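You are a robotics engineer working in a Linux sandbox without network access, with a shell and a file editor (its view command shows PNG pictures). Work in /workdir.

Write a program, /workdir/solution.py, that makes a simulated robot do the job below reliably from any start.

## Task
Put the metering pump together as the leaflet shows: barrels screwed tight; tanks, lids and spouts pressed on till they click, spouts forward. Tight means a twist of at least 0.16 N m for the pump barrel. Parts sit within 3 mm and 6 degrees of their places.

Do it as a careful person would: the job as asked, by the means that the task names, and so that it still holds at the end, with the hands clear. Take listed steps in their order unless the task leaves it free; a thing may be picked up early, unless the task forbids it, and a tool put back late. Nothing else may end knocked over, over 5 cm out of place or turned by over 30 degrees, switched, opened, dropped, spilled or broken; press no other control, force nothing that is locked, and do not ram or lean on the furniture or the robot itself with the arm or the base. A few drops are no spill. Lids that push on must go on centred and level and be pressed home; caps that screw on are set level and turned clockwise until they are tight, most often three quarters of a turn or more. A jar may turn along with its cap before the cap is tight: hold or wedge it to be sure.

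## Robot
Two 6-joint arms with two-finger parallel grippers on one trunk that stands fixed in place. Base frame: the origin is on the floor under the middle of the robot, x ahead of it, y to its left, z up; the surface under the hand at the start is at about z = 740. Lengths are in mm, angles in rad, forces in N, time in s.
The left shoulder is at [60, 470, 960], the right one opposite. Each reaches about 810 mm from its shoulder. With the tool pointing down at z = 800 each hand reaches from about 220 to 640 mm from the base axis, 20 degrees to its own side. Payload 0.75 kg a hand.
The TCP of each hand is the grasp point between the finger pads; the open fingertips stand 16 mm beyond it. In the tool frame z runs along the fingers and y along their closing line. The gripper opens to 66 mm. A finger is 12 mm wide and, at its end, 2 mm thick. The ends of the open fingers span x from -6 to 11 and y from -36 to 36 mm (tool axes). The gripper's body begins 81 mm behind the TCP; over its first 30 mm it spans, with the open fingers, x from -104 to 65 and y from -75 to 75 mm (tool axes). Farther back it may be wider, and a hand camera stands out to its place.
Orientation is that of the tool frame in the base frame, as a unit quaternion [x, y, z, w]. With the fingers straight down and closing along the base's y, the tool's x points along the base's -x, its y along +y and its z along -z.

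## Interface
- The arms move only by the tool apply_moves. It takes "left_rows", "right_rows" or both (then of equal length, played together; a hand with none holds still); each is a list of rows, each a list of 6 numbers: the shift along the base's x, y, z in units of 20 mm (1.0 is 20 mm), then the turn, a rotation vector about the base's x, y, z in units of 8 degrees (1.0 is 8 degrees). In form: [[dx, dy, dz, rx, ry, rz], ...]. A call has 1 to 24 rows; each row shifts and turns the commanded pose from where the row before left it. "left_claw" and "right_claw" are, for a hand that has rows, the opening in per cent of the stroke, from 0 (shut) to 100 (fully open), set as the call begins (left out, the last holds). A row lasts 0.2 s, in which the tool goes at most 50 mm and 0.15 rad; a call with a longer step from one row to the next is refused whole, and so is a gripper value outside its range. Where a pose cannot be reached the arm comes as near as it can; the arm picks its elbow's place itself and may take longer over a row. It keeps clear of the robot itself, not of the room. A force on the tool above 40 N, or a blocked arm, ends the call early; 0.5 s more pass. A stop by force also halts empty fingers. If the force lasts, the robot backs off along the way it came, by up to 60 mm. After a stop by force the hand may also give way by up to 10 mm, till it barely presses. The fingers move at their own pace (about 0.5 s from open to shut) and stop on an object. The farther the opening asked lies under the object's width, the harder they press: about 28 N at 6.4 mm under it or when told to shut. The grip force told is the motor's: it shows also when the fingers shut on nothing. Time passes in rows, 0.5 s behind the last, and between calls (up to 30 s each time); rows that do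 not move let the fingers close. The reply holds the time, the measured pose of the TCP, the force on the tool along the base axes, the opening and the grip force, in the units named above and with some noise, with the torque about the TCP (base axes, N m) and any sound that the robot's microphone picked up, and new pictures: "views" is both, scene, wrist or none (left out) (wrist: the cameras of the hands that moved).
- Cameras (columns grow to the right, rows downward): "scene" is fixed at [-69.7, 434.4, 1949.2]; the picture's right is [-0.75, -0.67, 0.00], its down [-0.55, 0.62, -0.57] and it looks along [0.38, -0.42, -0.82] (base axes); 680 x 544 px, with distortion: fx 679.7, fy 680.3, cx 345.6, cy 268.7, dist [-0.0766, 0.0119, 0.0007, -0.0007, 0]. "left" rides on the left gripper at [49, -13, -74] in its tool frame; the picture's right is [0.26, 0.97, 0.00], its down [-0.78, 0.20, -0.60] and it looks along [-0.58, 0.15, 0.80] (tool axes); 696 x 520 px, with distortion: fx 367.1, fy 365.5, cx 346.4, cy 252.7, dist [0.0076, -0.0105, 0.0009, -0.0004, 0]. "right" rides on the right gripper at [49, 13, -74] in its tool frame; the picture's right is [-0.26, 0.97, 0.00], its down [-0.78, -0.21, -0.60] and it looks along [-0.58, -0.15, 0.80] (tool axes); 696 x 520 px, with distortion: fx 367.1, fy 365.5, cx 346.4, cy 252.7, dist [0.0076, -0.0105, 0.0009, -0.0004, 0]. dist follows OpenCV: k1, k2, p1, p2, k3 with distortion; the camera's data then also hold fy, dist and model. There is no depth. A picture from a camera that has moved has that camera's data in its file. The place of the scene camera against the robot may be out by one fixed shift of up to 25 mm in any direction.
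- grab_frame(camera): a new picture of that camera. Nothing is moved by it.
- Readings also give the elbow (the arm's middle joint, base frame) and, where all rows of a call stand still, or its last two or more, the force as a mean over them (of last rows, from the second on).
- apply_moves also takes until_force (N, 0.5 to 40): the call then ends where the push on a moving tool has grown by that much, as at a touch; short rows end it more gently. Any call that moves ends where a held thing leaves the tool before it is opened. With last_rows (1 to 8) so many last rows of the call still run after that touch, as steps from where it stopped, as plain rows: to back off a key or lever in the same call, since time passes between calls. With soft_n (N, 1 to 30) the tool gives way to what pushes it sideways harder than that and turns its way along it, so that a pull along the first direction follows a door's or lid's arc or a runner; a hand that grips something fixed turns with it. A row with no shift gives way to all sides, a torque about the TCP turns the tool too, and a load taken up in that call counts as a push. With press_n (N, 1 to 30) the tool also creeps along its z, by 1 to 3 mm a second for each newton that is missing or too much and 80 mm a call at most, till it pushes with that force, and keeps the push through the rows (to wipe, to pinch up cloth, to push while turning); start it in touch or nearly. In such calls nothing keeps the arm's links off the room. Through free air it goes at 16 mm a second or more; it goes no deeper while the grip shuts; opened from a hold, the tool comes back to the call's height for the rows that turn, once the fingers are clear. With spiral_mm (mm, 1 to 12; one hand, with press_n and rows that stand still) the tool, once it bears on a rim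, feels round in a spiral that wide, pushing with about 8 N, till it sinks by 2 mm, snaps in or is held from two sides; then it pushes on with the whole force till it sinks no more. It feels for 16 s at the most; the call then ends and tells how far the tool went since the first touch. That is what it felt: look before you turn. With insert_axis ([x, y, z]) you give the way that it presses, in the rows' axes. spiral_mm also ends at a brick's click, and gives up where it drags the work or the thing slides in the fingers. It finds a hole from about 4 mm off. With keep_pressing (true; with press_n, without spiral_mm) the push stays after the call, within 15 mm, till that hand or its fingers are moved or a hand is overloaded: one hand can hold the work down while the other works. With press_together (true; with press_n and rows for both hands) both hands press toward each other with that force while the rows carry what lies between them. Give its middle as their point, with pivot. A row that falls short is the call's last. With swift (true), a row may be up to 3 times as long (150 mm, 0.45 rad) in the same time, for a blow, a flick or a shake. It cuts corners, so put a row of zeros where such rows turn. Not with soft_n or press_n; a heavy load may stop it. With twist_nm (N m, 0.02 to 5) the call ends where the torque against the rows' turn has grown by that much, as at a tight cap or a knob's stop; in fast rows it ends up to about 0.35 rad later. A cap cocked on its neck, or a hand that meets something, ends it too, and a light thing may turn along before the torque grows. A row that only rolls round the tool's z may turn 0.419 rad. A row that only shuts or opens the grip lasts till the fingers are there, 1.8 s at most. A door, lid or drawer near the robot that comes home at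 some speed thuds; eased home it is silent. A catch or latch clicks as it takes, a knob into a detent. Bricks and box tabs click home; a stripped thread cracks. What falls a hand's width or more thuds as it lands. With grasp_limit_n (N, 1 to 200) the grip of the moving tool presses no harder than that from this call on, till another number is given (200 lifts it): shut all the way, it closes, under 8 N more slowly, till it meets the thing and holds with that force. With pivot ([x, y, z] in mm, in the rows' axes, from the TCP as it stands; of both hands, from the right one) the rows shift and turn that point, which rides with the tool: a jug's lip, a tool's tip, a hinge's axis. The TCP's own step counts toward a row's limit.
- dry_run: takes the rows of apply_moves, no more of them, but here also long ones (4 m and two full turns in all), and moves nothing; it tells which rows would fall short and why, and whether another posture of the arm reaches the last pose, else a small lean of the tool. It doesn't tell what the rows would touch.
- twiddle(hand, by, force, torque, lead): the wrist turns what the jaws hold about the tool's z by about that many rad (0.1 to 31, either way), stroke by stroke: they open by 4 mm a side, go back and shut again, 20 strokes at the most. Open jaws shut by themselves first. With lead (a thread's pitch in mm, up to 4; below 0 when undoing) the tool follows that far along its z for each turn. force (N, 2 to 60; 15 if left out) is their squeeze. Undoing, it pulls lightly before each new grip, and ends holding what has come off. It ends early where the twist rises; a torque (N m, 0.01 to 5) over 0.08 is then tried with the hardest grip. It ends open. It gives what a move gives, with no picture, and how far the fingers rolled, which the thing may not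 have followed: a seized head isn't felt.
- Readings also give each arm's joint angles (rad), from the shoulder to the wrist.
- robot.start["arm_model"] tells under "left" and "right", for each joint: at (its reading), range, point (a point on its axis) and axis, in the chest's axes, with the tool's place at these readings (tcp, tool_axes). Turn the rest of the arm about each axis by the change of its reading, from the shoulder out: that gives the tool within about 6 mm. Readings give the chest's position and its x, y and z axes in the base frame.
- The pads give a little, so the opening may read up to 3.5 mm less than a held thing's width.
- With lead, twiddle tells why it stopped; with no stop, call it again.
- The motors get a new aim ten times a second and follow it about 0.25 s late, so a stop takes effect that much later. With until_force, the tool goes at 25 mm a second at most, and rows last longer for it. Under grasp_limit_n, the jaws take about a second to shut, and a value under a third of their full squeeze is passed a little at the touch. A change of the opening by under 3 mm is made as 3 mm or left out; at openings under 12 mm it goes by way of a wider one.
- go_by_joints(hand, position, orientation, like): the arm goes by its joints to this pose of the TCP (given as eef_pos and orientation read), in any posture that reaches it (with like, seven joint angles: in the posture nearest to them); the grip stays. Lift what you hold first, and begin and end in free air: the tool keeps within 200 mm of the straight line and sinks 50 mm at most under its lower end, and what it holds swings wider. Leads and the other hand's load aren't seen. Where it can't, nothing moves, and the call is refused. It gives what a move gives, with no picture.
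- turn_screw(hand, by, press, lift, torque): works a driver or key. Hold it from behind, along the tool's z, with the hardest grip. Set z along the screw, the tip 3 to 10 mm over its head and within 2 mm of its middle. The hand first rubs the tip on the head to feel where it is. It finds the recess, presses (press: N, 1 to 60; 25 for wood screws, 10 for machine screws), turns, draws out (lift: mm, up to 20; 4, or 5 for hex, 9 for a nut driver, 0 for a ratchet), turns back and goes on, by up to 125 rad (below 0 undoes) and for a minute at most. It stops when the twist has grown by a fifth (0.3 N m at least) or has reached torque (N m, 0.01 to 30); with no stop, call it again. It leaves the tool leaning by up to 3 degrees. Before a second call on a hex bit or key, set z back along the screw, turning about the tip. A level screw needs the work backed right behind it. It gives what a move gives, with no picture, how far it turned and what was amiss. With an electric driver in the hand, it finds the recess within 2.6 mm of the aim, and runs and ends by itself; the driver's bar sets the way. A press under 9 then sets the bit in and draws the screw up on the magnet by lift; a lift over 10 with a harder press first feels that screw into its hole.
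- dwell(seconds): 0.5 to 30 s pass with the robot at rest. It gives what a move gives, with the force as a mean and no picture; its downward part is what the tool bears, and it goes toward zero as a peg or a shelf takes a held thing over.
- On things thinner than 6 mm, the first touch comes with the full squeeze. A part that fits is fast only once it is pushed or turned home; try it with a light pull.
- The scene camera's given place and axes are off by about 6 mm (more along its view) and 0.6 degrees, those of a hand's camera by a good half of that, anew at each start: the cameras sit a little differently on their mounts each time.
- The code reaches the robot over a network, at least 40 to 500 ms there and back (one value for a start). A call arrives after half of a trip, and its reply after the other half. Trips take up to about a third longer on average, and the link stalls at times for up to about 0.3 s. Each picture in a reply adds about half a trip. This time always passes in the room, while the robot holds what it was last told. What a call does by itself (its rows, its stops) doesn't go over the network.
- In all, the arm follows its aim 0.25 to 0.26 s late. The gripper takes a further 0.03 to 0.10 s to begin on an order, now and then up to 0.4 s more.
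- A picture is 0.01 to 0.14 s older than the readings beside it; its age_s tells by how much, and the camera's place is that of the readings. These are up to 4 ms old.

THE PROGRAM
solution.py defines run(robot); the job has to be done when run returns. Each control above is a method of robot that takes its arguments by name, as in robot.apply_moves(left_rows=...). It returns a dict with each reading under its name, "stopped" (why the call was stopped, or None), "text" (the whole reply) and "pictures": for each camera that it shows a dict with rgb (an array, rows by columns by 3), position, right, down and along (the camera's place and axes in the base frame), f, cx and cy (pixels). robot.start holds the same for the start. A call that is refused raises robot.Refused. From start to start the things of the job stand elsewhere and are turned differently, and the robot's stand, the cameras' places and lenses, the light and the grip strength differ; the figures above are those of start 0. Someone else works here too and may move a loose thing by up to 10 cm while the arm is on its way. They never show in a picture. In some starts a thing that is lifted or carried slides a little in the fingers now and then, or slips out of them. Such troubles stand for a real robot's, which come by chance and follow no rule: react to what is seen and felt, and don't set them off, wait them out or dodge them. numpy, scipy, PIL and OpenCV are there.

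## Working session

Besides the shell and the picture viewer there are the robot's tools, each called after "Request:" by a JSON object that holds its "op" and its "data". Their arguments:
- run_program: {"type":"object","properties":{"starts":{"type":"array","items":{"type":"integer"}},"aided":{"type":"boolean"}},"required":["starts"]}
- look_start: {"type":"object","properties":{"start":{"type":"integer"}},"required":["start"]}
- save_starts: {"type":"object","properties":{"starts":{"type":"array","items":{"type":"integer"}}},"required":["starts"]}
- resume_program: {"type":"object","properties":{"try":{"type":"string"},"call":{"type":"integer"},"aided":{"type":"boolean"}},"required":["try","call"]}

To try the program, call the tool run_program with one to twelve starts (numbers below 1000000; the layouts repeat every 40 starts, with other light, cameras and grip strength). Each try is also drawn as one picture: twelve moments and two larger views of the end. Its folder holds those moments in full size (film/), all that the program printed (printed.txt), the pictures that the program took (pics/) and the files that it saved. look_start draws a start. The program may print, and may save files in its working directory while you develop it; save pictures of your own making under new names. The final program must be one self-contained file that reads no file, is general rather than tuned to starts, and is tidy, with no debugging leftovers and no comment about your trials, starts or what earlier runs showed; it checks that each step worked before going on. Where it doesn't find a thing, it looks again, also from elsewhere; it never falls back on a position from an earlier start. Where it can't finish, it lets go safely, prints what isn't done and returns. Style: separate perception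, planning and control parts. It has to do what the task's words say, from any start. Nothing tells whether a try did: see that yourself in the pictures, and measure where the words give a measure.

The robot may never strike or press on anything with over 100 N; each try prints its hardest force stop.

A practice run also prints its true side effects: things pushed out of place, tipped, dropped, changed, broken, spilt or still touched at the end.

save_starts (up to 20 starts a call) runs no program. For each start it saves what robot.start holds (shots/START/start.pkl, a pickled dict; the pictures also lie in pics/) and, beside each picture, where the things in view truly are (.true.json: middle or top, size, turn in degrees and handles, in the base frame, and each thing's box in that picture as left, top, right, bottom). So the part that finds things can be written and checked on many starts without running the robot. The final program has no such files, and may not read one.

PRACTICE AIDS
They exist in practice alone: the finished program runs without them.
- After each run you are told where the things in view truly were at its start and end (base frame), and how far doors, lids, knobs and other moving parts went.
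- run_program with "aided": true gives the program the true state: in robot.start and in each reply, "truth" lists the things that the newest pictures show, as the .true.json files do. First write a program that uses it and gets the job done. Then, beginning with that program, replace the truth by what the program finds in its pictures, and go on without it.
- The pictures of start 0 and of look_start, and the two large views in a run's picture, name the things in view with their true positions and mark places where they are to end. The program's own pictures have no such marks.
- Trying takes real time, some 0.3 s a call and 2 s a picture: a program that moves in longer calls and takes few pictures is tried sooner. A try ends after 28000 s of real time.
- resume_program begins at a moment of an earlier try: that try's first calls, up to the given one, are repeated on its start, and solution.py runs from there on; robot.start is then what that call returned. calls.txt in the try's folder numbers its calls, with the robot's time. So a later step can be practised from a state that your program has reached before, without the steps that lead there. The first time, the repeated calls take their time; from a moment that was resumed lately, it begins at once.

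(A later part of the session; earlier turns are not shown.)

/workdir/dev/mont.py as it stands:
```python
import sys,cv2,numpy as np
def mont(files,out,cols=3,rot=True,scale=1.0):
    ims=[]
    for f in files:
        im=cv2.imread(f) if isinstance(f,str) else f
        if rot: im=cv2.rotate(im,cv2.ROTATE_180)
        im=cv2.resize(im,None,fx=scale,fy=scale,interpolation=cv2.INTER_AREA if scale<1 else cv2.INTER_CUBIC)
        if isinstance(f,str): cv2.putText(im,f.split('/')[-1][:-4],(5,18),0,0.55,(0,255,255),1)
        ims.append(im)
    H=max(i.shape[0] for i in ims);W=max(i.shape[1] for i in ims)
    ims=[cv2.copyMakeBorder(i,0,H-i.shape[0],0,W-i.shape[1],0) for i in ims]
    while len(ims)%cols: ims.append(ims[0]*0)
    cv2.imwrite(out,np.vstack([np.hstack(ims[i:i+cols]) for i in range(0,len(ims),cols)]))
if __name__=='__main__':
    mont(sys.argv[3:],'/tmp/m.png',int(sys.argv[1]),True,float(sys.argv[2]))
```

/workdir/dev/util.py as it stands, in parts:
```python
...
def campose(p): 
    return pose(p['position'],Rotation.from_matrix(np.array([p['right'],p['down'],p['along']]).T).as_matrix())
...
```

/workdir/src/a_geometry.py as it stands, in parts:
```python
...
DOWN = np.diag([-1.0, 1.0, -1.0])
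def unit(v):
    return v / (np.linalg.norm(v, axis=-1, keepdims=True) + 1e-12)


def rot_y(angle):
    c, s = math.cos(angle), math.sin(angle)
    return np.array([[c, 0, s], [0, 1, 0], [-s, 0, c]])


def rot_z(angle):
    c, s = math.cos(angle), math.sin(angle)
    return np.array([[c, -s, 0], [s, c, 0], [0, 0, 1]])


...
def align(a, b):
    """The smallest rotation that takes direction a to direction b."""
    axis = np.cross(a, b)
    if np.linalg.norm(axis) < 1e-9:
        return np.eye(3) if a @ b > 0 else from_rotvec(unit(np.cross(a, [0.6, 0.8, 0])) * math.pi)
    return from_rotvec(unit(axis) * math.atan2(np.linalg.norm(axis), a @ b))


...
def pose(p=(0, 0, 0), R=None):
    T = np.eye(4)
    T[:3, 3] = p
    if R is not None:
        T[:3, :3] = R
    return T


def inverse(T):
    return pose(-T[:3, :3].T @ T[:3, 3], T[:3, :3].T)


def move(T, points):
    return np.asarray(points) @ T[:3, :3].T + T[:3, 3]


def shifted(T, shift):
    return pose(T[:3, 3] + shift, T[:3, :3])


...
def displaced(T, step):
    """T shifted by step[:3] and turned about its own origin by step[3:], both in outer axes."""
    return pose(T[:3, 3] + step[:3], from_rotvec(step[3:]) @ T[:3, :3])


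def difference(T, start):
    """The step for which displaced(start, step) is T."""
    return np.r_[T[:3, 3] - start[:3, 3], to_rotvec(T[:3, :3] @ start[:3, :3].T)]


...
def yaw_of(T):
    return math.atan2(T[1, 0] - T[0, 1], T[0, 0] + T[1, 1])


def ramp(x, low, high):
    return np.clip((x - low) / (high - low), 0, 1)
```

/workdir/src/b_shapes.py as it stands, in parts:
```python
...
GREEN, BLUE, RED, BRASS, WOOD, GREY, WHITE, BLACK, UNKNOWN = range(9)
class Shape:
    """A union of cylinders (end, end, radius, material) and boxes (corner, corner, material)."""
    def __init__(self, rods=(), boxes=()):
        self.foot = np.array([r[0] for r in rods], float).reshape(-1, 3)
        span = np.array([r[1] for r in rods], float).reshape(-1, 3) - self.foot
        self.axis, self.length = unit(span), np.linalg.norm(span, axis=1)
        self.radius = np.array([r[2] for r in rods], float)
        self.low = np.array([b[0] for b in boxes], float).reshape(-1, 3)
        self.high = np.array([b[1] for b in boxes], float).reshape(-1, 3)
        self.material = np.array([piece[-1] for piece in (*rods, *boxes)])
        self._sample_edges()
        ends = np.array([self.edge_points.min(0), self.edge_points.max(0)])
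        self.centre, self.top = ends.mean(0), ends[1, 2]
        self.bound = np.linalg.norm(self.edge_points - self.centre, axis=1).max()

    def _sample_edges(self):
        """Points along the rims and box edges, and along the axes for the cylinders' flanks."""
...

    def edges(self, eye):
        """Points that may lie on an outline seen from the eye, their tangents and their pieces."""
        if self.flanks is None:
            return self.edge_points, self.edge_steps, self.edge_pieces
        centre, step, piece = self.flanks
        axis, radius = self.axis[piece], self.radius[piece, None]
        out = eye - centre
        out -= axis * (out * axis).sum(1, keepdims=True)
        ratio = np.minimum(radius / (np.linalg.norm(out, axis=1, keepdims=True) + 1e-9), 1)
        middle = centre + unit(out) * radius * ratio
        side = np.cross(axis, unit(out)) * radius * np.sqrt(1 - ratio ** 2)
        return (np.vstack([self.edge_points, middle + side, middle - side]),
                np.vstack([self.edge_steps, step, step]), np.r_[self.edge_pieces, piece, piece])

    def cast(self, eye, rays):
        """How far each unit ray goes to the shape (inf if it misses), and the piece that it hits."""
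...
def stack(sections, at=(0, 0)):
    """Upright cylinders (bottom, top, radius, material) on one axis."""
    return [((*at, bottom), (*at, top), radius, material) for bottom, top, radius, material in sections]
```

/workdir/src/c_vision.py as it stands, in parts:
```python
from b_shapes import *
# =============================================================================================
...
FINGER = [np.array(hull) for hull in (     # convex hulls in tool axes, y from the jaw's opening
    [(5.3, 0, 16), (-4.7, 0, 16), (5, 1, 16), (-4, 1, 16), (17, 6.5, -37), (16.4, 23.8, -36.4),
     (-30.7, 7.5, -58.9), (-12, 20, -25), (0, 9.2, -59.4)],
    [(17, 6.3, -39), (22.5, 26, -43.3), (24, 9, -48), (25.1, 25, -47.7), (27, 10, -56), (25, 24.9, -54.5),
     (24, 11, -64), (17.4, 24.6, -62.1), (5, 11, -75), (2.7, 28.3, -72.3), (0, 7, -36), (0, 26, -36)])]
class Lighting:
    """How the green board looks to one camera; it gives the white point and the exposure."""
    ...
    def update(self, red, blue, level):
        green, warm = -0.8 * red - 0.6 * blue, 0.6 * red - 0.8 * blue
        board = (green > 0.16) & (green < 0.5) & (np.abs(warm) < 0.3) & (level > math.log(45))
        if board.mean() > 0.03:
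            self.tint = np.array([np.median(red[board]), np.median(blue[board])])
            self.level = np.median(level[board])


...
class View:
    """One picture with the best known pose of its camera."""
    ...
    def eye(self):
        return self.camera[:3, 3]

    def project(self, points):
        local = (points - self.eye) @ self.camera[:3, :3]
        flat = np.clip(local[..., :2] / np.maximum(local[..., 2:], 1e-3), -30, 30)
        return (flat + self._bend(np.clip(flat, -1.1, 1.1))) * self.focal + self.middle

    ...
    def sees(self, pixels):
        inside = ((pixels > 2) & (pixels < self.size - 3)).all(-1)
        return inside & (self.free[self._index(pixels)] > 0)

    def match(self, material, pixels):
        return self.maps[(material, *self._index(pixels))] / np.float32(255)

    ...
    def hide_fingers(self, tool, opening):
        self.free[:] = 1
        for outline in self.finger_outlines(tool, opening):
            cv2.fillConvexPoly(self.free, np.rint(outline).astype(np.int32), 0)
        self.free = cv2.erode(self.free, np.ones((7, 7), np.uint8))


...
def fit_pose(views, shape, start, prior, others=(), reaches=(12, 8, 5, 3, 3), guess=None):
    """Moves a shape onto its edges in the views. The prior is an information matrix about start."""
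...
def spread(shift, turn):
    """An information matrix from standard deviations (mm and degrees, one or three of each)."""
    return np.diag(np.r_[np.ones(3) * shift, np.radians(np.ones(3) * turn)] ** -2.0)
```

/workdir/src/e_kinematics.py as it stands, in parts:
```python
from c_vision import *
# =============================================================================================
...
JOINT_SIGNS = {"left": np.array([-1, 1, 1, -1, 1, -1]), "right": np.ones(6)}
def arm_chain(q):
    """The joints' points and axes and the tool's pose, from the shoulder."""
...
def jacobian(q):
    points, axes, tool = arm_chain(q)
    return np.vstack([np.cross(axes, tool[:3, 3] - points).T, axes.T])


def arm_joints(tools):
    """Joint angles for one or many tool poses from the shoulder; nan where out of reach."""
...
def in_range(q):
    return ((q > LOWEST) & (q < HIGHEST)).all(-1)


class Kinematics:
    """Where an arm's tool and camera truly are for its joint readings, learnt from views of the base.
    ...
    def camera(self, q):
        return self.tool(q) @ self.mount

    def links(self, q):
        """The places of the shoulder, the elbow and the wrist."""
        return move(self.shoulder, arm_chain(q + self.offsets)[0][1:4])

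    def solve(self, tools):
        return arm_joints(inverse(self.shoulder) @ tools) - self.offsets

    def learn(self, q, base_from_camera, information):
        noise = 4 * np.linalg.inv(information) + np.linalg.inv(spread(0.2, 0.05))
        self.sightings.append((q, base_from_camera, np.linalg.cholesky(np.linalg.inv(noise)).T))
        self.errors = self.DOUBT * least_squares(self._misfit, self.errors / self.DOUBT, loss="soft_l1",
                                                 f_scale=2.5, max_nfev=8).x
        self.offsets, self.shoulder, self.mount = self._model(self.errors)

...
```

View /tmp/m.png

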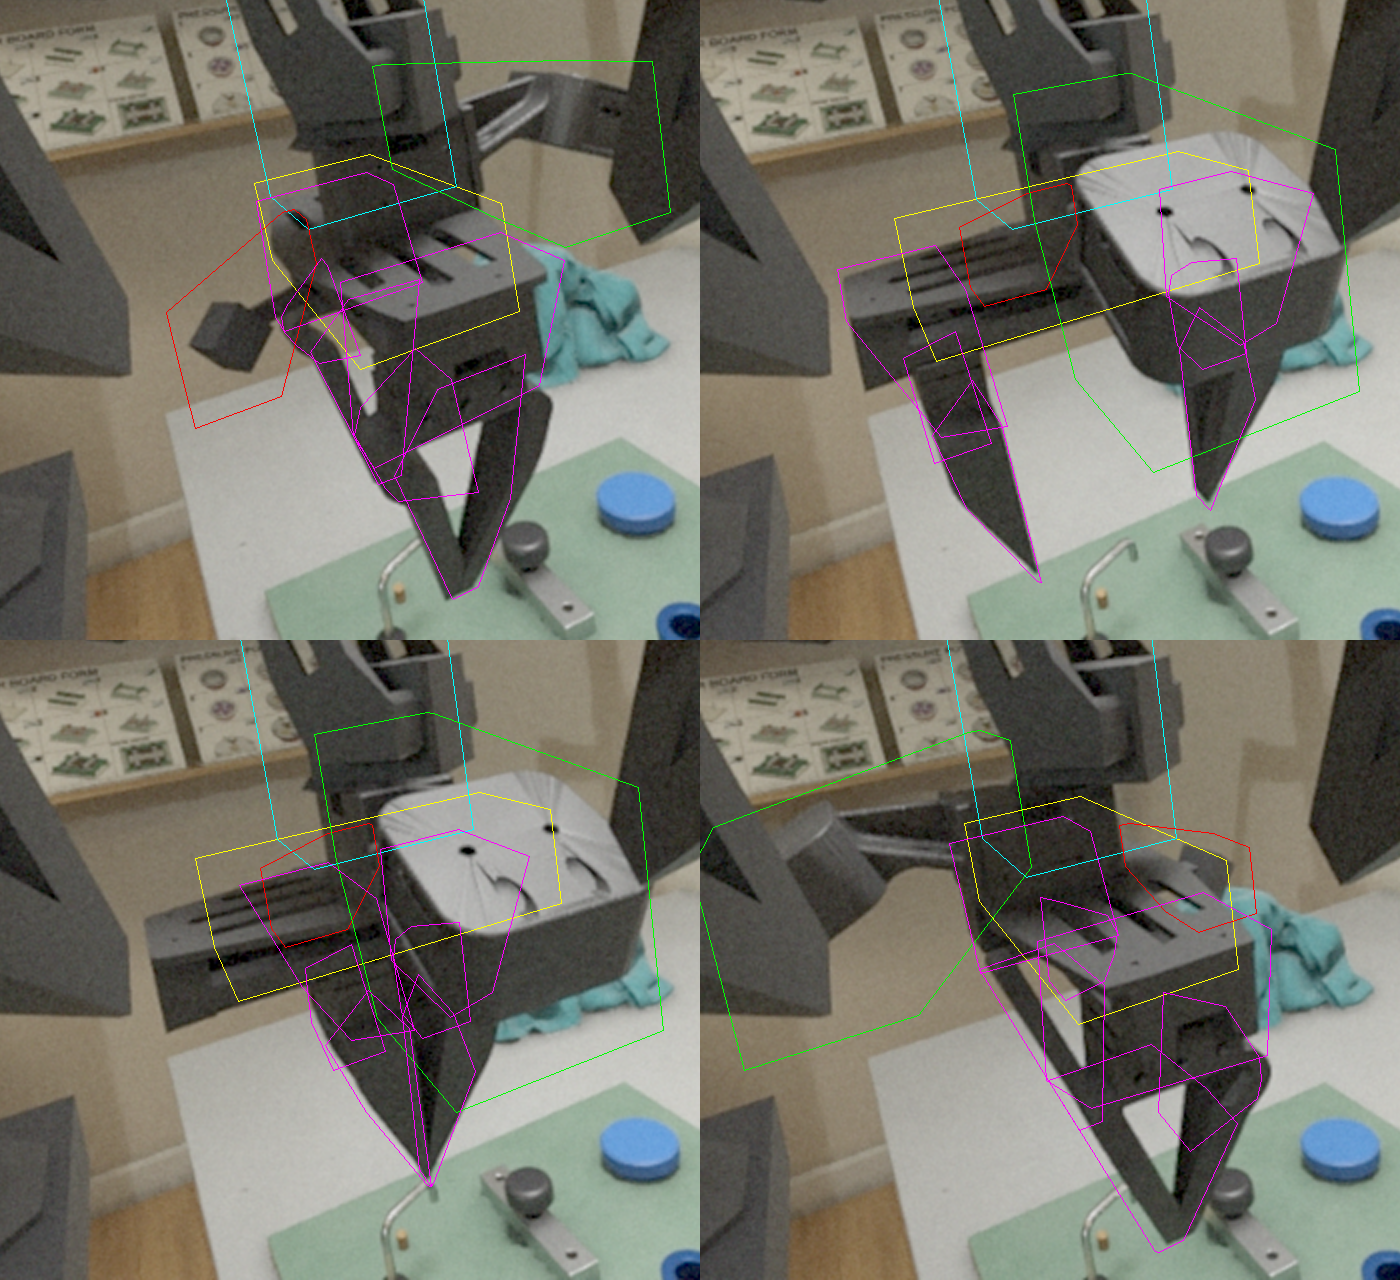

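```bash
cd /workdir; python3 - <<'EOF'
p='/workdir/src/b_shapes.py'; s=open(p).read()
s=s.replace("""        self._sample_edges()
""","""        self._sample_edges()
        self._sample_surface()
""")
s=s.replace('''    def edges(self, eye):''','''    def _sample_surface(self):
        """Points all over the cylinders and along the boxes' edges."""
        points = [self.edge_points[self.edge_pieces >= len(self.foot)]]
        for foot, axis, length, radius in zip(self.foot, self.axis, self.length, self.radius):
            rings = [(radius, height) for height in np.linspace(0, length, int(length / 6) + 2)]
            rings += itertools.product(np.arange(radius - 6, 0, -6), (0, length))
            for size, height in rings:
                angle = np.linspace(0, 2 * math.pi, int(size) + 5, endpoint=False)
                ring = np.c_[np.cos(angle), np.sin(angle), 0 * angle] * size
                points.append(foot + axis * height + ring @ align(Z, axis).T)
        points = np.vstack(points)
        self.surface = points[self.distance(points) > -0.5]

    def edges(self, eye):''')
open(p,'w').write(s)
EOF
cat > src/b2_kit.py <<'EOF'
from b_shapes import *

PLATE_TOP, TABLE_TOP = 30.0, -10.0
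SIDES = {BLUE: 1, RED: -1}
BOSS, SPIGOT, NIPPLE = np.array([-18.0, 45.0]), np.array([52.0, 45.0]), np.array([-68.0, 20.5])


def base_shape():
    rods = []
    for colour, boss_mark, boss, spigot_mark, spigot in ((BLUE, 21.3, 11.8, 30.8, 11.55), (RED, 19.3, 9.95, 24.75, 9.8)):
        side = [1, SIDES[colour]]
        rods += stack([(30, 30.1, boss_mark, colour), (30, 39.5, boss, BRASS)], BOSS * side)
        rods += stack([(30, 30.1, spigot_mark, colour), (30, 40.7, spigot, BRASS)], SPIGOT * side)
        rods += stack([(30, 40, 3.9, BRASS)], NIPPLE * side)
    return Shape(rods, [((-83.6, -83.4, 6.6), (86.3, 83.4, 30), GREY), ((-95, -100, 0), (95, 100, 6.6), BLACK)])


BASE = base_shape()
BOARD = Shape(boxes=[((-135, -440, TABLE_TOP), (205, 440, 0), GREEN)])
TABLE = Shape(boxes=[((-400, -900, TABLE_TOP - 30), (600, 900, TABLE_TOP), GREY)])
LEAFLET = Shape(boxes=[((0, -210, 0), (2, 210, 282), WHITE)])
LEAFLET_LEAN = math.radians(20)
EOF
sed -i 's/^from b_shapes import \*/from b2_kit import */' src/c_vision.py
cat > src/f_space.py <<'EOF'
from e_kinematics import *
# =============================================================================================
# Planning: clearance and paths
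# =============================================================================================


def box_corners(low, high):
    return np.array(list(itertools.product(*zip(low, high))), float)


class Hulls:
    """Convex pieces of the hand's half with y above 0; the other half is their mirror image."""

    def __init__(self, pieces):
        planes = [np.unique(ConvexHull(corners).equations.round(4), axis=0) for corners in pieces]
        self.corners, self.planes = np.vstack(pieces), np.vstack(planes)
        self.starts = np.cumsum([0] + [len(p) for p in planes[:-1]])

    def distance(self, points):
        beyond = self.planes[:, :3] @ points.T + self.planes[:, 3:]
        return np.maximum.reduceat(beyond, self.starts).min(initial=np.inf)


FINGERS = Hulls([*FINGER, np.array([(-34, 7, -62), (27, 9, -55), (27, 26, -55), (-28, 26, -62),
                                    *box_corners((-24, 10, -81), (22, 30, -80))])])
PALM = Hulls([box_corners((-23, -75, -104), (23, 75, -78)),
              box_corners((-30, -28, -215), (28, 28, -100)),
              np.vstack([box_corners((44, -25, -94), (66, 25, -72)), box_corners((20, -8, -108), (24, 8, -92))]),
              np.vstack([box_corners((-104, -24, -135), (-60, 24, -86)), box_corners((-26, -18, -152), (-22, 18, -122))])])
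FOREARM_RADIUS = 38.0


def hand_distances(points, opening):
    """How far points in tool axes are from the fingers and from the rest of the hand."""
    points = points[(np.abs(points - [-20, 0, -100]) < [130, 115, 155]).all(1)]
    points[:, 1] = np.abs(points[:, 1])
    return FINGERS.distance(points - Y * opening / 2), PALM.distance(points)


class Space:
    """The things that a hand has to keep clear of."""

    FAR = 35.0

    def __init__(self, bodies):
        self.points = np.vstack([move(T, shape.surface) for shape, T in bodies])
        boxes = [(inverse(T), low, high) for shape, T in bodies for low, high in zip(shape.low, shape.high)]
        self.frames, self.low, self.high = map(np.array, zip(*boxes))

    def _box_distance(self, points):
        local = self.frames[:, :3, :3] @ points.T + self.frames[:, :3, 3:]
        return np.maximum(self.low[..., None] - local, local - self.high[..., None]).max(1).min()

    def hand_clearances(self, tool, opening):
        """Clearance of the fingers and of the rest of the hand."""
        distances = hand_distances(move(inverse(tool), self.points), opening)
        corners = FINGERS.corners + Y * opening / 2
        corners = np.vstack([corners, corners * [1, -1, 1]]), PALM.corners
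        return [min(d, self._box_distance(move(tool, c)), self.FAR) for d, c in zip(distances, corners)]

    def part_clearance(self, shape, T):
        local = move(inverse(T), self.points)
        local = local[((local - shape.centre) ** 2).sum(1) < (shape.bound + self.FAR) ** 2]
        return min(shape.distance(local).min(initial=self.FAR), self._box_distance(move(T, shape.surface[::2])))

    def forearm_clearance(self, elbow, wrist):
        span, out = elbow - wrist, self.points - wrist
        along = np.clip(out @ span / (span @ span), 0, 1)
        return min(np.linalg.norm(out - along[:, None] * span, axis=1).min(),
                   self._box_distance(wrist[None])) - FOREARM_RADIUS

    def clearance(self, kinematics, q, opening, load=None):
        """Clearance of the arm in a posture; load is a held shape and its pose in tool axes."""
        tool = kinematics.tool(q)
        gaps = [*self.hand_clearances(tool, opening), self.forearm_clearance(*kinematics.links(q)[1:])]
        return min(gaps + ([self.part_clearance(load[0], tool @ load[1])] if load else []))


def line(kinematics, start, end, step=8.0):
    """Postures along the straight way between two tool poses; None if it leaves the arm's reach."""
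    change = difference(end, start)
    count = int(max(np.linalg.norm(change[:3]), 200 * np.linalg.norm(change[3:])) / step) + 1
    path = kinematics.solve(np.array([displaced(start, change * (k + 1) / count) for k in range(count)]))
    return path if in_range(path).all() and np.abs(np.diff(path, axis=0)).max(initial=0) < 0.5 else None


def sweep(start, end, step=35.0):
    """Postures between two postures, about a step (mm) apart at the hand."""
    count = int(np.linalg.norm((end - start) * [600, 600, 450, 220, 220, 200]) / step) + 1
    return np.linspace(start, end, count + 1)[1:]


def route(kinematics, space, start, end, opening, load=None):
    """Postures to sweep through, one after the other, for a clear way from start to end; or None."""

    def gap(q):
        return space.clearance(kinematics, q, opening, load)

    def clear(first, last, margin):
        return all(gap(q) > margin for q in sweep(first, last, 15.0)[:-1])

    def exits(q):
        """Ways out of a posture, up or back, with what they cost."""
        tool, margin, found = kinematics.tool(q), min(gap(q) - 3, 12), [(0, q)]
        inward = unit((kinematics.shoulder - tool)[:3, 3] * [1, 1, 0])
        for way, extra in ((Z, 0), (-tool[:3, 2], 20), (unit(Z + inward), 40), (inward, 80)):
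            last = q
            for distance in (40, 80, 130, 190):
                via = kinematics.solve(shifted(tool, way * distance))
                if not (in_range(via) and clear(last, via, margin) and gap(via) > margin):
                    break
                found.append((distance + extra, via))
                last = via
        return [(cost, via) for cost, via in found if gap(via) > 14]

    if min(gap(start), gap(end)) > 20 and clear(start, end, 20):
        return [end]
    pairs = sorted(itertools.product(exits(start), exits(end)), key=lambda pair: pair[0][0] + pair[1][0])
    for margin in (22, 12):
        for (out, first), (back, last) in pairs:
            if min(gap(first), gap(last)) > margin and clear(first, last, margin):
                return [first] * (out > 0) + [last] + [end] * (back > 0)
    return None


def hand_attitudes(azimuths, pitches):
    """Tool axes that lean from straight down by each pitch toward each azimuth."""
    return np.array([rot_z(azimuth) @ rot_y(-pitch) @ DOWN for azimuth in azimuths for pitch in pitches])


def posture_cost(q):
    """Low for postures in the middle of the ranges, with the wrist little twisted."""
    cost = 0.5 * q[..., 3] ** 2 + 0.12 * q[..., 5] ** 2 + 3 * ramp(-q[..., 4], -0.7, -0.3) + 3 * ramp(-q[..., 2], -0.8, -0.4)
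    return np.where(in_range(q), cost, np.inf)


def viewpoint(kinematics, space, target, distance, opening, load=None, turn=0.0, pitch=0.0):
    """A clear posture from which the camera sees a target beside the fingers; or None.

    The hand is as nearly as it can be turned and pitched as asked against the arm's plane.
    """
    out = target - kinematics.shoulder[:3, 3]
    turns, pitches = np.radians(np.arange(-120, 121, 15)), np.radians(np.arange(-30, 61, 7.5))
    tools = np.tile(pose(), (len(turns) * len(pitches), 1, 1))
    tools[:, :3, :3] = hand_attitudes(math.atan2(out[1], out[0]) + turns, pitches)
    spot = move(kinematics.mount, unit(np.array([0, -0.33, 1])) * distance)
    tools[:, :3, 3] = target - tools[:, :3, :3] @ spot
    postures = kinematics.solve(tools)
    cost = 0.3 * posture_cost(postures) + (2 * (turns[:, None] - turn) ** 2 + 6 * (pitches - pitch) ** 2).ravel()
    for k in np.argsort(cost)[:np.isfinite(cost).sum()]:
        if space.clearance(kinematics, postures[k], opening, load) > 24:
            return postures[k]
    return None
EOF
cat > src/g_control.py <<'EOF'
from f_space import *
# =============================================================================================
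# Control: moving an arm with soft joints
# =============================================================================================

FULL_OPENING = 66.0


class Trouble(Exception):
    """A step that did not work."""


def camera_pose(picture):
    axes = np.array([picture["right"], picture["down"], picture["along"]]).T
    return pose(picture["position"], Rotation.from_matrix(axes).as_matrix())


class Arm:
    """Sends an arm along postures. The commands lead each joint by its friction and its load."""

    FRICTION = np.array([1.2, 15, 6, 0, 1, 0]) / 1000                 # rad of lag
    STIFFNESS = np.array([90, 300, 1000, 100, 300, 50]) * 1000.0      # N mm per rad

    def __init__(self, robot, hand):
        self.robot, self.hand, start = robot, hand, robot.start
        self.origin = np.round(np.add(start["chest position"], start["arm_model"][hand]["point"][1]))
        self._read(start)
        mount = inverse(shifted(arm_chain(self.q)[2], self.origin)) @ camera_pose(start["pictures"][hand])
        self.kinematics = Kinematics(pose(self.origin), mount)
        self.lighting = Lighting()
        self.sounds = []
        self._let_be()

    @property
    def tool(self):
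        return self.kinematics.tool(self.q)

    def _read(self, reply):
        """Takes in the readings; the pose reading adds a digit to the joint readings."""
        self.reply, hand = reply, self.hand
        coarse = np.array(reply[f"{hand}_joint angles"])[[0, 1, 3, 4, 5, 6]] * JOINT_SIGNS[hand]
        read = pose(reply[f"{hand}_eef_pos"] - self.origin, Rotation.from_quat(reply[f"{hand}_orientation"]).as_matrix())
        weight, slopes = spread(0.06, 0.04), jacobian(coarse)
        self.q = coarse + np.linalg.solve(slopes.T @ weight @ slopes + np.eye(6) / 0.0005 ** 2,
                                          slopes.T @ weight @ difference(read, arm_chain(coarse)[2]))
        self.opening = reply[f"{hand}_gripper_width"]
        self.force = np.array(reply.get(f"{hand}_mean force", reply[f"{hand}_wrist_force"]))
        self.torque = np.array(reply[f"{hand}_wrist_torque"])

    def _let_be(self):
        """The robot's command now is where the arm stands."""
        self.wanted, self.way, self.aim = self.q, np.zeros(6), arm_chain(self.q)[2]

    def _aim_at(self, q, push):
        load = jacobian(q)[:3].T @ (self.kinematics.shoulder[:3, :3].T @ push)
        return arm_chain(q + self.way * self.FRICTION + load / self.STIFFNESS)[2]

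    def _rows_to(self, aim):
        step = difference(aim, self.aim)
        count = int(max(np.linalg.norm(step[:3]) / 48, np.linalg.norm(step[3:]) / 0.145)) + 1
        self.aim = aim
        return [(np.r_[step[:3] / 20, np.degrees(step[3:]) / 8] / count).tolist()] * count

    def _send(self, rows, **options):
        while rows:
            cut = len(rows) if len(rows) <= 24 else min(24, len(rows) - 4)
            batch, rows = rows[:cut], rows[cut:]
            extras = {key: value for key, value in options.items() if key != "views" or not rows}
            self._read(self.robot.apply_moves(**{f"{self.hand}_rows": batch}, **extras))
            text = self.reply["text"]
            self.sounds += [line for line in text.splitlines() if "sound" in line]
            if self.reply["stopped"] or "out of reach" in text:
                self._let_be()
                raise Trouble(f"the {self.hand} arm was stopped ({self.reply['stopped'] or 'out of reach'})")

    def follow(self, path, push=0 * Z, touching=False, rest=1, **options):
        """Goes through the postures. Unless the hand touches something, its lag is learnt at the end."""
        rows, last = [], self.wanted if touching else self.q
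        for k, q in enumerate(path):
            way, self.way = self.way, np.where(np.abs(q - last) > 2e-4, np.sign(q - last), self.way)
            if k == 0 and (way != self.way)[1:3].any():
                rows += self._rows_to(self._aim_at(last, push))
            rows += self._rows_to(self._aim_at(q, push))
            last = q
        self.wanted = last
        self._send(rows + [[0.0] * 6] * rest, **options)
        if not touching:
            lag = difference(self._aim_at(self.q, push), self.aim)
            self.aim = displaced(self.aim, lag * [1, 1, 1, 0.6, 0.6, 0.6])

    def glide(self, tool, step=8.0, **options):
        """Goes straight to a tool pose."""
        start = self.kinematics.tool(self.wanted) if options.get("touching") else self.tool
        path = line(self.kinematics, start, tool, step)
        if path is None:
            raise Trouble(f"a place is out of the {self.hand} arm's reach")
        self.follow(path, **options)

    def set_opening(self, opening, **options):
        self._send([[0.0] * 6] * 2, **{f"{self.hand}_claw": min(100.0, 100 * opening / FULL_OPENING)}, **options)

    def look(self):
        """A view from the hand's camera, with the arm at rest."""
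        self._send([[0.0] * 6], views="wrist")
        view = View(self.reply["pictures"][self.hand], self.kinematics.camera(self.q), self.lighting)
        view.hide_fingers(self.tool, self.opening)
        view.arm, view.posture = self, self.q
        return view
EOF
cat > src/d_finding.py <<'EOF'
from c_vision import *
# =============================================================================================
# Perception: finding things
# =============================================================================================


def search_base(view, height, middle, span, yaws):
    """The level pose, with the plate's top at a height, in which the base's coloured marks fit a view best."""
    cell, half = 3.0, 30
    marks = np.mgrid[-half:half + 1, -half:half + 1].reshape(2, -1).T * cell
    count = int(span / cell) + half
    ground = middle + np.mgrid[-count:count + 1, -count:count + 1].transpose(1, 2, 0) * cell
    pixels = view.project(np.dstack([ground, np.full(ground.shape[:2], height)]))
    blue, red, green = (view.match(material, pixels) * view.sees(pixels) for material in (BLUE, RED, GREEN))
    best = (-np.inf, None)
    for yaw in yaws:
        points = np.c_[marks @ rot_z(yaw)[:2, :2], np.full(len(marks), PLATE_TOP)]
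        seen = cast([(BASE, pose())], Z * 1e4, unit(points - Z * 1e4))[1].reshape(2 * half + 1, -1)
        plate = (seen == GREY).astype(np.float32)
        score = sum(cv2.matchTemplate(found.astype(np.float32), (seen == material) * share - plate * blame, cv2.TM_CCORR)
                    for found, material, share, blame in
                    ((blue, BLUE, np.float32(1), 0.3), (red, RED, np.float32(1), 0.3), (green, GREEN, np.float32(0), 0.15)))
        row, column = np.unravel_index(score.argmax(), score.shape)
        share = score.max() / np.isin(seen, (BLUE, RED)).sum()
        if share > best[0]:
            best = share, pose([*ground[row + half, column + half], height - PLATE_TOP], rot_z(yaw))
    return best
EOF
sed -i 's/^from c_vision import \*/from d_finding import */' src/e_kinematics.py
cat > dev/t_base.py <<'EOF'
from util import *
from d_finding import *
for k in range(0,40):
    st=pickle.load(open(f'/workdir/shots/{k}/start.pkl','rb')); p=st['pictures']['scene']
    B=[t for t in json.load(open(f'/workdir/shots/{k}/pics/000_scene.true.json'))['things'] if t['name']=='pump base']
    v=View(p,campose(p),Lighting()); t=time.time()
    s,T=search_base(v,780,np.array([480,0]),330,np.radians(np.arange(-180,180,6)))
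    print(k,round(s,2),(T[:2,3]-B[0]['centre'][:2]) if B else None,round(np.degrees(yaw_of(T))),round(time.time()-t,1),end=' | ')
EOF
cd dev; python3 t_base.py
```

```text
0 0.35 [ 18. -14.] 0 0.2 | 1 0.71 [ 6. 19.] 0 0.2 | 2 0.07 [ 3. -8.] 24 0.2 | 3 0.49 [-5. 13.] 0 0.2 | 4 0.7 [  9. -16.] 0 0.2 | 5 0.14 [ 242. -372.] -150 0.2 | 6 0.7 [ -5. -13.] 0 0.2 | 7 0.47 [16. 18.] 0 0.2 | 8 0.73 None 0 0.2 | 9 0.74 [-1. 17.] 0 0.2 | 10 0.34 [-12.  28.] 0 0.2 | 11 0.39 [  3. -14.] 0 0.2 | 12 0.72 [ -3. -32.] 0 0.2 | 13 0.74 [ 0. 30.] 0 0.2 | 14 0.76 [13. 23.] 0 0.2 | 15 0.65 [-3. -4.] 0 0.2 | 16 0.74 [  6. -34.] 0 0.2 | 17 0.65 [ 5. 18.] 0 0.2 | 18 0.19 [189. 391.] 168 0.2 | 19 0.69 [  6. -16.] 0 0.2 | 20 0.73 [4. 8.] 0 0.2 | 21 0.73 [13. 15.] 0 0.2 | 22 0.71 [ 20. -25.] 0 0.2 | 23 0.76 [ 1. -2.] 0 0.2 | 24 0.76 [-10. -12.] 0 0.2 | 25 0.65 [15. 10.] 0 0.2 | 26 0.74 [12. 11.] 0 0.2 | 27 0.74 [  3. -22.] 0 0.2 | 28 0.73 [ 21. -13.] 0 0.2 | 29 0.46 [ 7. -4.] 0 0.2 | 30 0.43 [ 13. -23.] 0 0.2 | 31 0.74 [  4. -23.] 0 0.2 | 32 0.14 [ 189. -190.] -54 0.2 | 33 0.73 [-5. 15.] 0 0.2 | 34 0.7 [12. 29.] 0 0.2 | 35 0.7 [18. 26.] 0 0.2 | 36 0.47 [25.  2.] 0 0.2 | 37 0.34 [-12.   8.] 0 0.2 | 38 0.47 [-15.  13.] 0 0.2 | 39 0.54 [ 3. 10.] 0 0.2 | 
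```

```bash
cd /workdir; cat > dev/rec.py <<'EOF'
"dev only: records calls and views"
import sys,pickle,time,cv2,numpy as np
sys.path.insert(0,'/workdir/src')
np.set_printoptions(precision=2,suppress=True,linewidth=200)
class Recorder:
    def __init__(s,robot): s.robot=robot; s.Refused=robot.Refused; s.truth=robot.start.get('truth'); s.start=robot.start; s.f=open('calls.pkl','wb'); s.n=0; s.dump('start',{},robot.start)
    def dump(s,name,kw,r):
        d=dict(r); d['pictures']={c:{**p,'rgb':cv2.imencode('.png',np.ascontiguousarray(p['rgb']))[1]} for c,p in r.get('pictures',{}).items()}
        pickle.dump((name,kw,d),s.f); s.f.flush(); s.n+=1
        if r.get('truth'): s.truth=r['truth']
    def __getattr__(s,name):
        def call(**kw):
            r=getattr(s.robot,name)(**kw); s.dump(name,kw,r); return r
        return call
def load(path):
    out=[]
    with open(path,'rb') as f:
        while True:
            try: out.append(pickle.load(f))
            except (EOFError,pickle.UnpicklingError): return out
def decode(d):
    return {**d,'pictures':{c:{**p,'rgb':cv2.imdecode(p['rgb'],1)} for c,p in d['pictures'].items()}}
class Replay:
    class Refused(Exception): pass
    class End(BaseException): pass
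    def __init__(s,run): s.calls=load(f'/workdir/runs/{run}/calls.pkl'); s.start=decode(s.calls[0][2]); s.n=1; s.truth=s.start.get('truth')
    def __getattr__(s,name):
        def call(**kw):
            if s.n>=len(s.calls): raise s.End()
            n,k,d=s.calls[s.n]; s.n+=1
            if n!=name or set(k)!=set(kw): print('DIVERGED at',s.n-1,n,list(k),name,list(kw)); raise s.End()
            if d.get('truth'): s.truth=d['truth']
            return decode(d)
        return call
EOF
cat > dev/exp7.py <<'EOF'
import sys; sys.path.insert(0,'/workdir/dev')
from rec import *
from g_control import *
def run(robot):
    robot=Recorder(robot); arms=[Arm(robot,h) for h in('left','right')]; out=open('views.pkl','wb')
    truth={(t['name'],tuple(t['centre'])):t for t in robot.start['truth']}
    def park(a):
        s=1 if a.hand=='left' else -1
        return arm_joints(pose(rot_z(s*0.3)@[330,0,130],rot_z(s*0.3)@DOWN))
    for a in arms: a.follow(sweep(a.q,park(a)),**{a.hand+'_claw':100})
    p=robot.grab_frame(camera='scene')['pictures']['scene']; truth.update({(t['name'],tuple(t['centre'])):t for t in robot.truth})
    v=View(p,camera_pose(p),Lighting()); s,B=search_base(v,780,np.array([480,0]),330,np.radians(np.arange(-180,180,6))); print(s,B[:3,3])
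    for a in arms: a.kinematics=Kinematics(inverse(B)@a.kinematics.shoulder,a.kinematics.mount)
    guard=Shape(boxes=[((0,-450,0),(2,450,282),WHITE)]); lid=Shape(boxes=[((-150,-450,0),(260,450,100),UNKNOWN)])
    space=Space([(lid,pose()),(guard,pose([205,0,-10],rot_y(LEAFLET_LEAN)))])
    def travel(a,q):
        r=route(a.kinematics,space,a.q,q,66)
        if r is None: print('no route'); return False
        for k,via in enumerate(r): a.follow(sweep(a.q,via),rest=0)
        return True
    def snap(a,tag):
        v=a.look(); pickle.dump(dict(tag=tag,hand=a.hand,q=a.q,opening=a.opening,n=robot.n-1),out); out.flush()
        truth.update({(t['name'],tuple(t['centre'])):t for t in robot.truth}); return v
    for a in arms:
        for turn,pitch,dist in((0,15,360),(-75,10,300),(75,10,300),(0,40,270),(35,-15,300),(-35,25,230)):
            q=viewpoint(a.kinematics,space,np.array([0,0,30.]),dist,66,None,np.radians(turn),np.radians(pitch))
            if q is None or not travel(a,q): print('skip',turn,pitch); continue
            v=snap(a,'base'); T=pose()
            if len(a.kinematics.sightings)<4: s,T=search_base(v,30,np.zeros(2),90,np.radians(np.arange(-12,13,3)))
            f=fit_pose([v],BASE,T,spread(30,8),[(BOARD,T)],(25,16,10,6,4,3,3))
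            print(a.hand,'s',round(s,2),round(f.share,2),round(f.found),difference(f.pose,pose())*[1,1,1,57,57,57],'err',(a.tool-a.kinematics.tool(q))[:3,3])
            if f.share>0.6: a.kinematics.learn(a.q,inverse(v.camera)@f.pose,f.information)
        print(a.kinematics.errors)
        s=1 if a.hand=='left' else -1
        for x,y in((-60,180),(-60,360),(40,360),(40,180),(170,180),(170,360)):
            q=viewpoint(a.kinematics,space,np.array([x,s*y,20.]),340,66,None,0,np.radians(5))
            if q is not None and travel(a,q): snap(a,'survey')
            else: print('no survey',x,y)
        Bt=[t['centre'] for t in truth.values() if t['name']=='pump base'][0]
        done=[]
        for t in list(truth.values()):
            c=np.array(t['centre'])-[Bt[0],Bt[1],750]
            if c[1]*s<100 or t['name'] in('pump leaflet',) or any(np.linalg.norm(c-d)<5 for d in done): continue
            done.append(c)
            for turn,pitch,dist in((-40,25,200),(40,5,210)):
                q=viewpoint(a.kinematics,space,c,dist,66,None,np.radians(turn),np.radians(pitch))
                if q is None: q=viewpoint(a.kinematics,space,c,260,66,None,np.radians(turn),np.radians(pitch))
                if q is not None and travel(a,q): snap(a,t['name'])
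                else: print('no view',t['name'],c)
        # convergence of small corrections
        q=viewpoint(a.kinematics,space,np.array([0,0,30.]),260,66); travel(a,q); T=a.tool; rng=np.random.default_rng(0)
        for i in range(3):
            T2=shifted(T,np.r_[rng.normal(0,5,2),40]); a.glide(T2,step=15)
            for dz in (20,8,6,4,2):
                T2=shifted(T,[0,0,dz]); a.glide(T2); print(dz,difference(a.tool,T2)*[1,1,1,57,57,57])
        a.follow(sweep(a.q,park(a)))
    robot.grab_frame(camera='scene')
    pickle.dump(([a.kinematics for a in arms],list(truth.values())),open('kin.pkl','wb'))
EOF
cp dev/exp7.py solution.py
```

```text
(no output)
```

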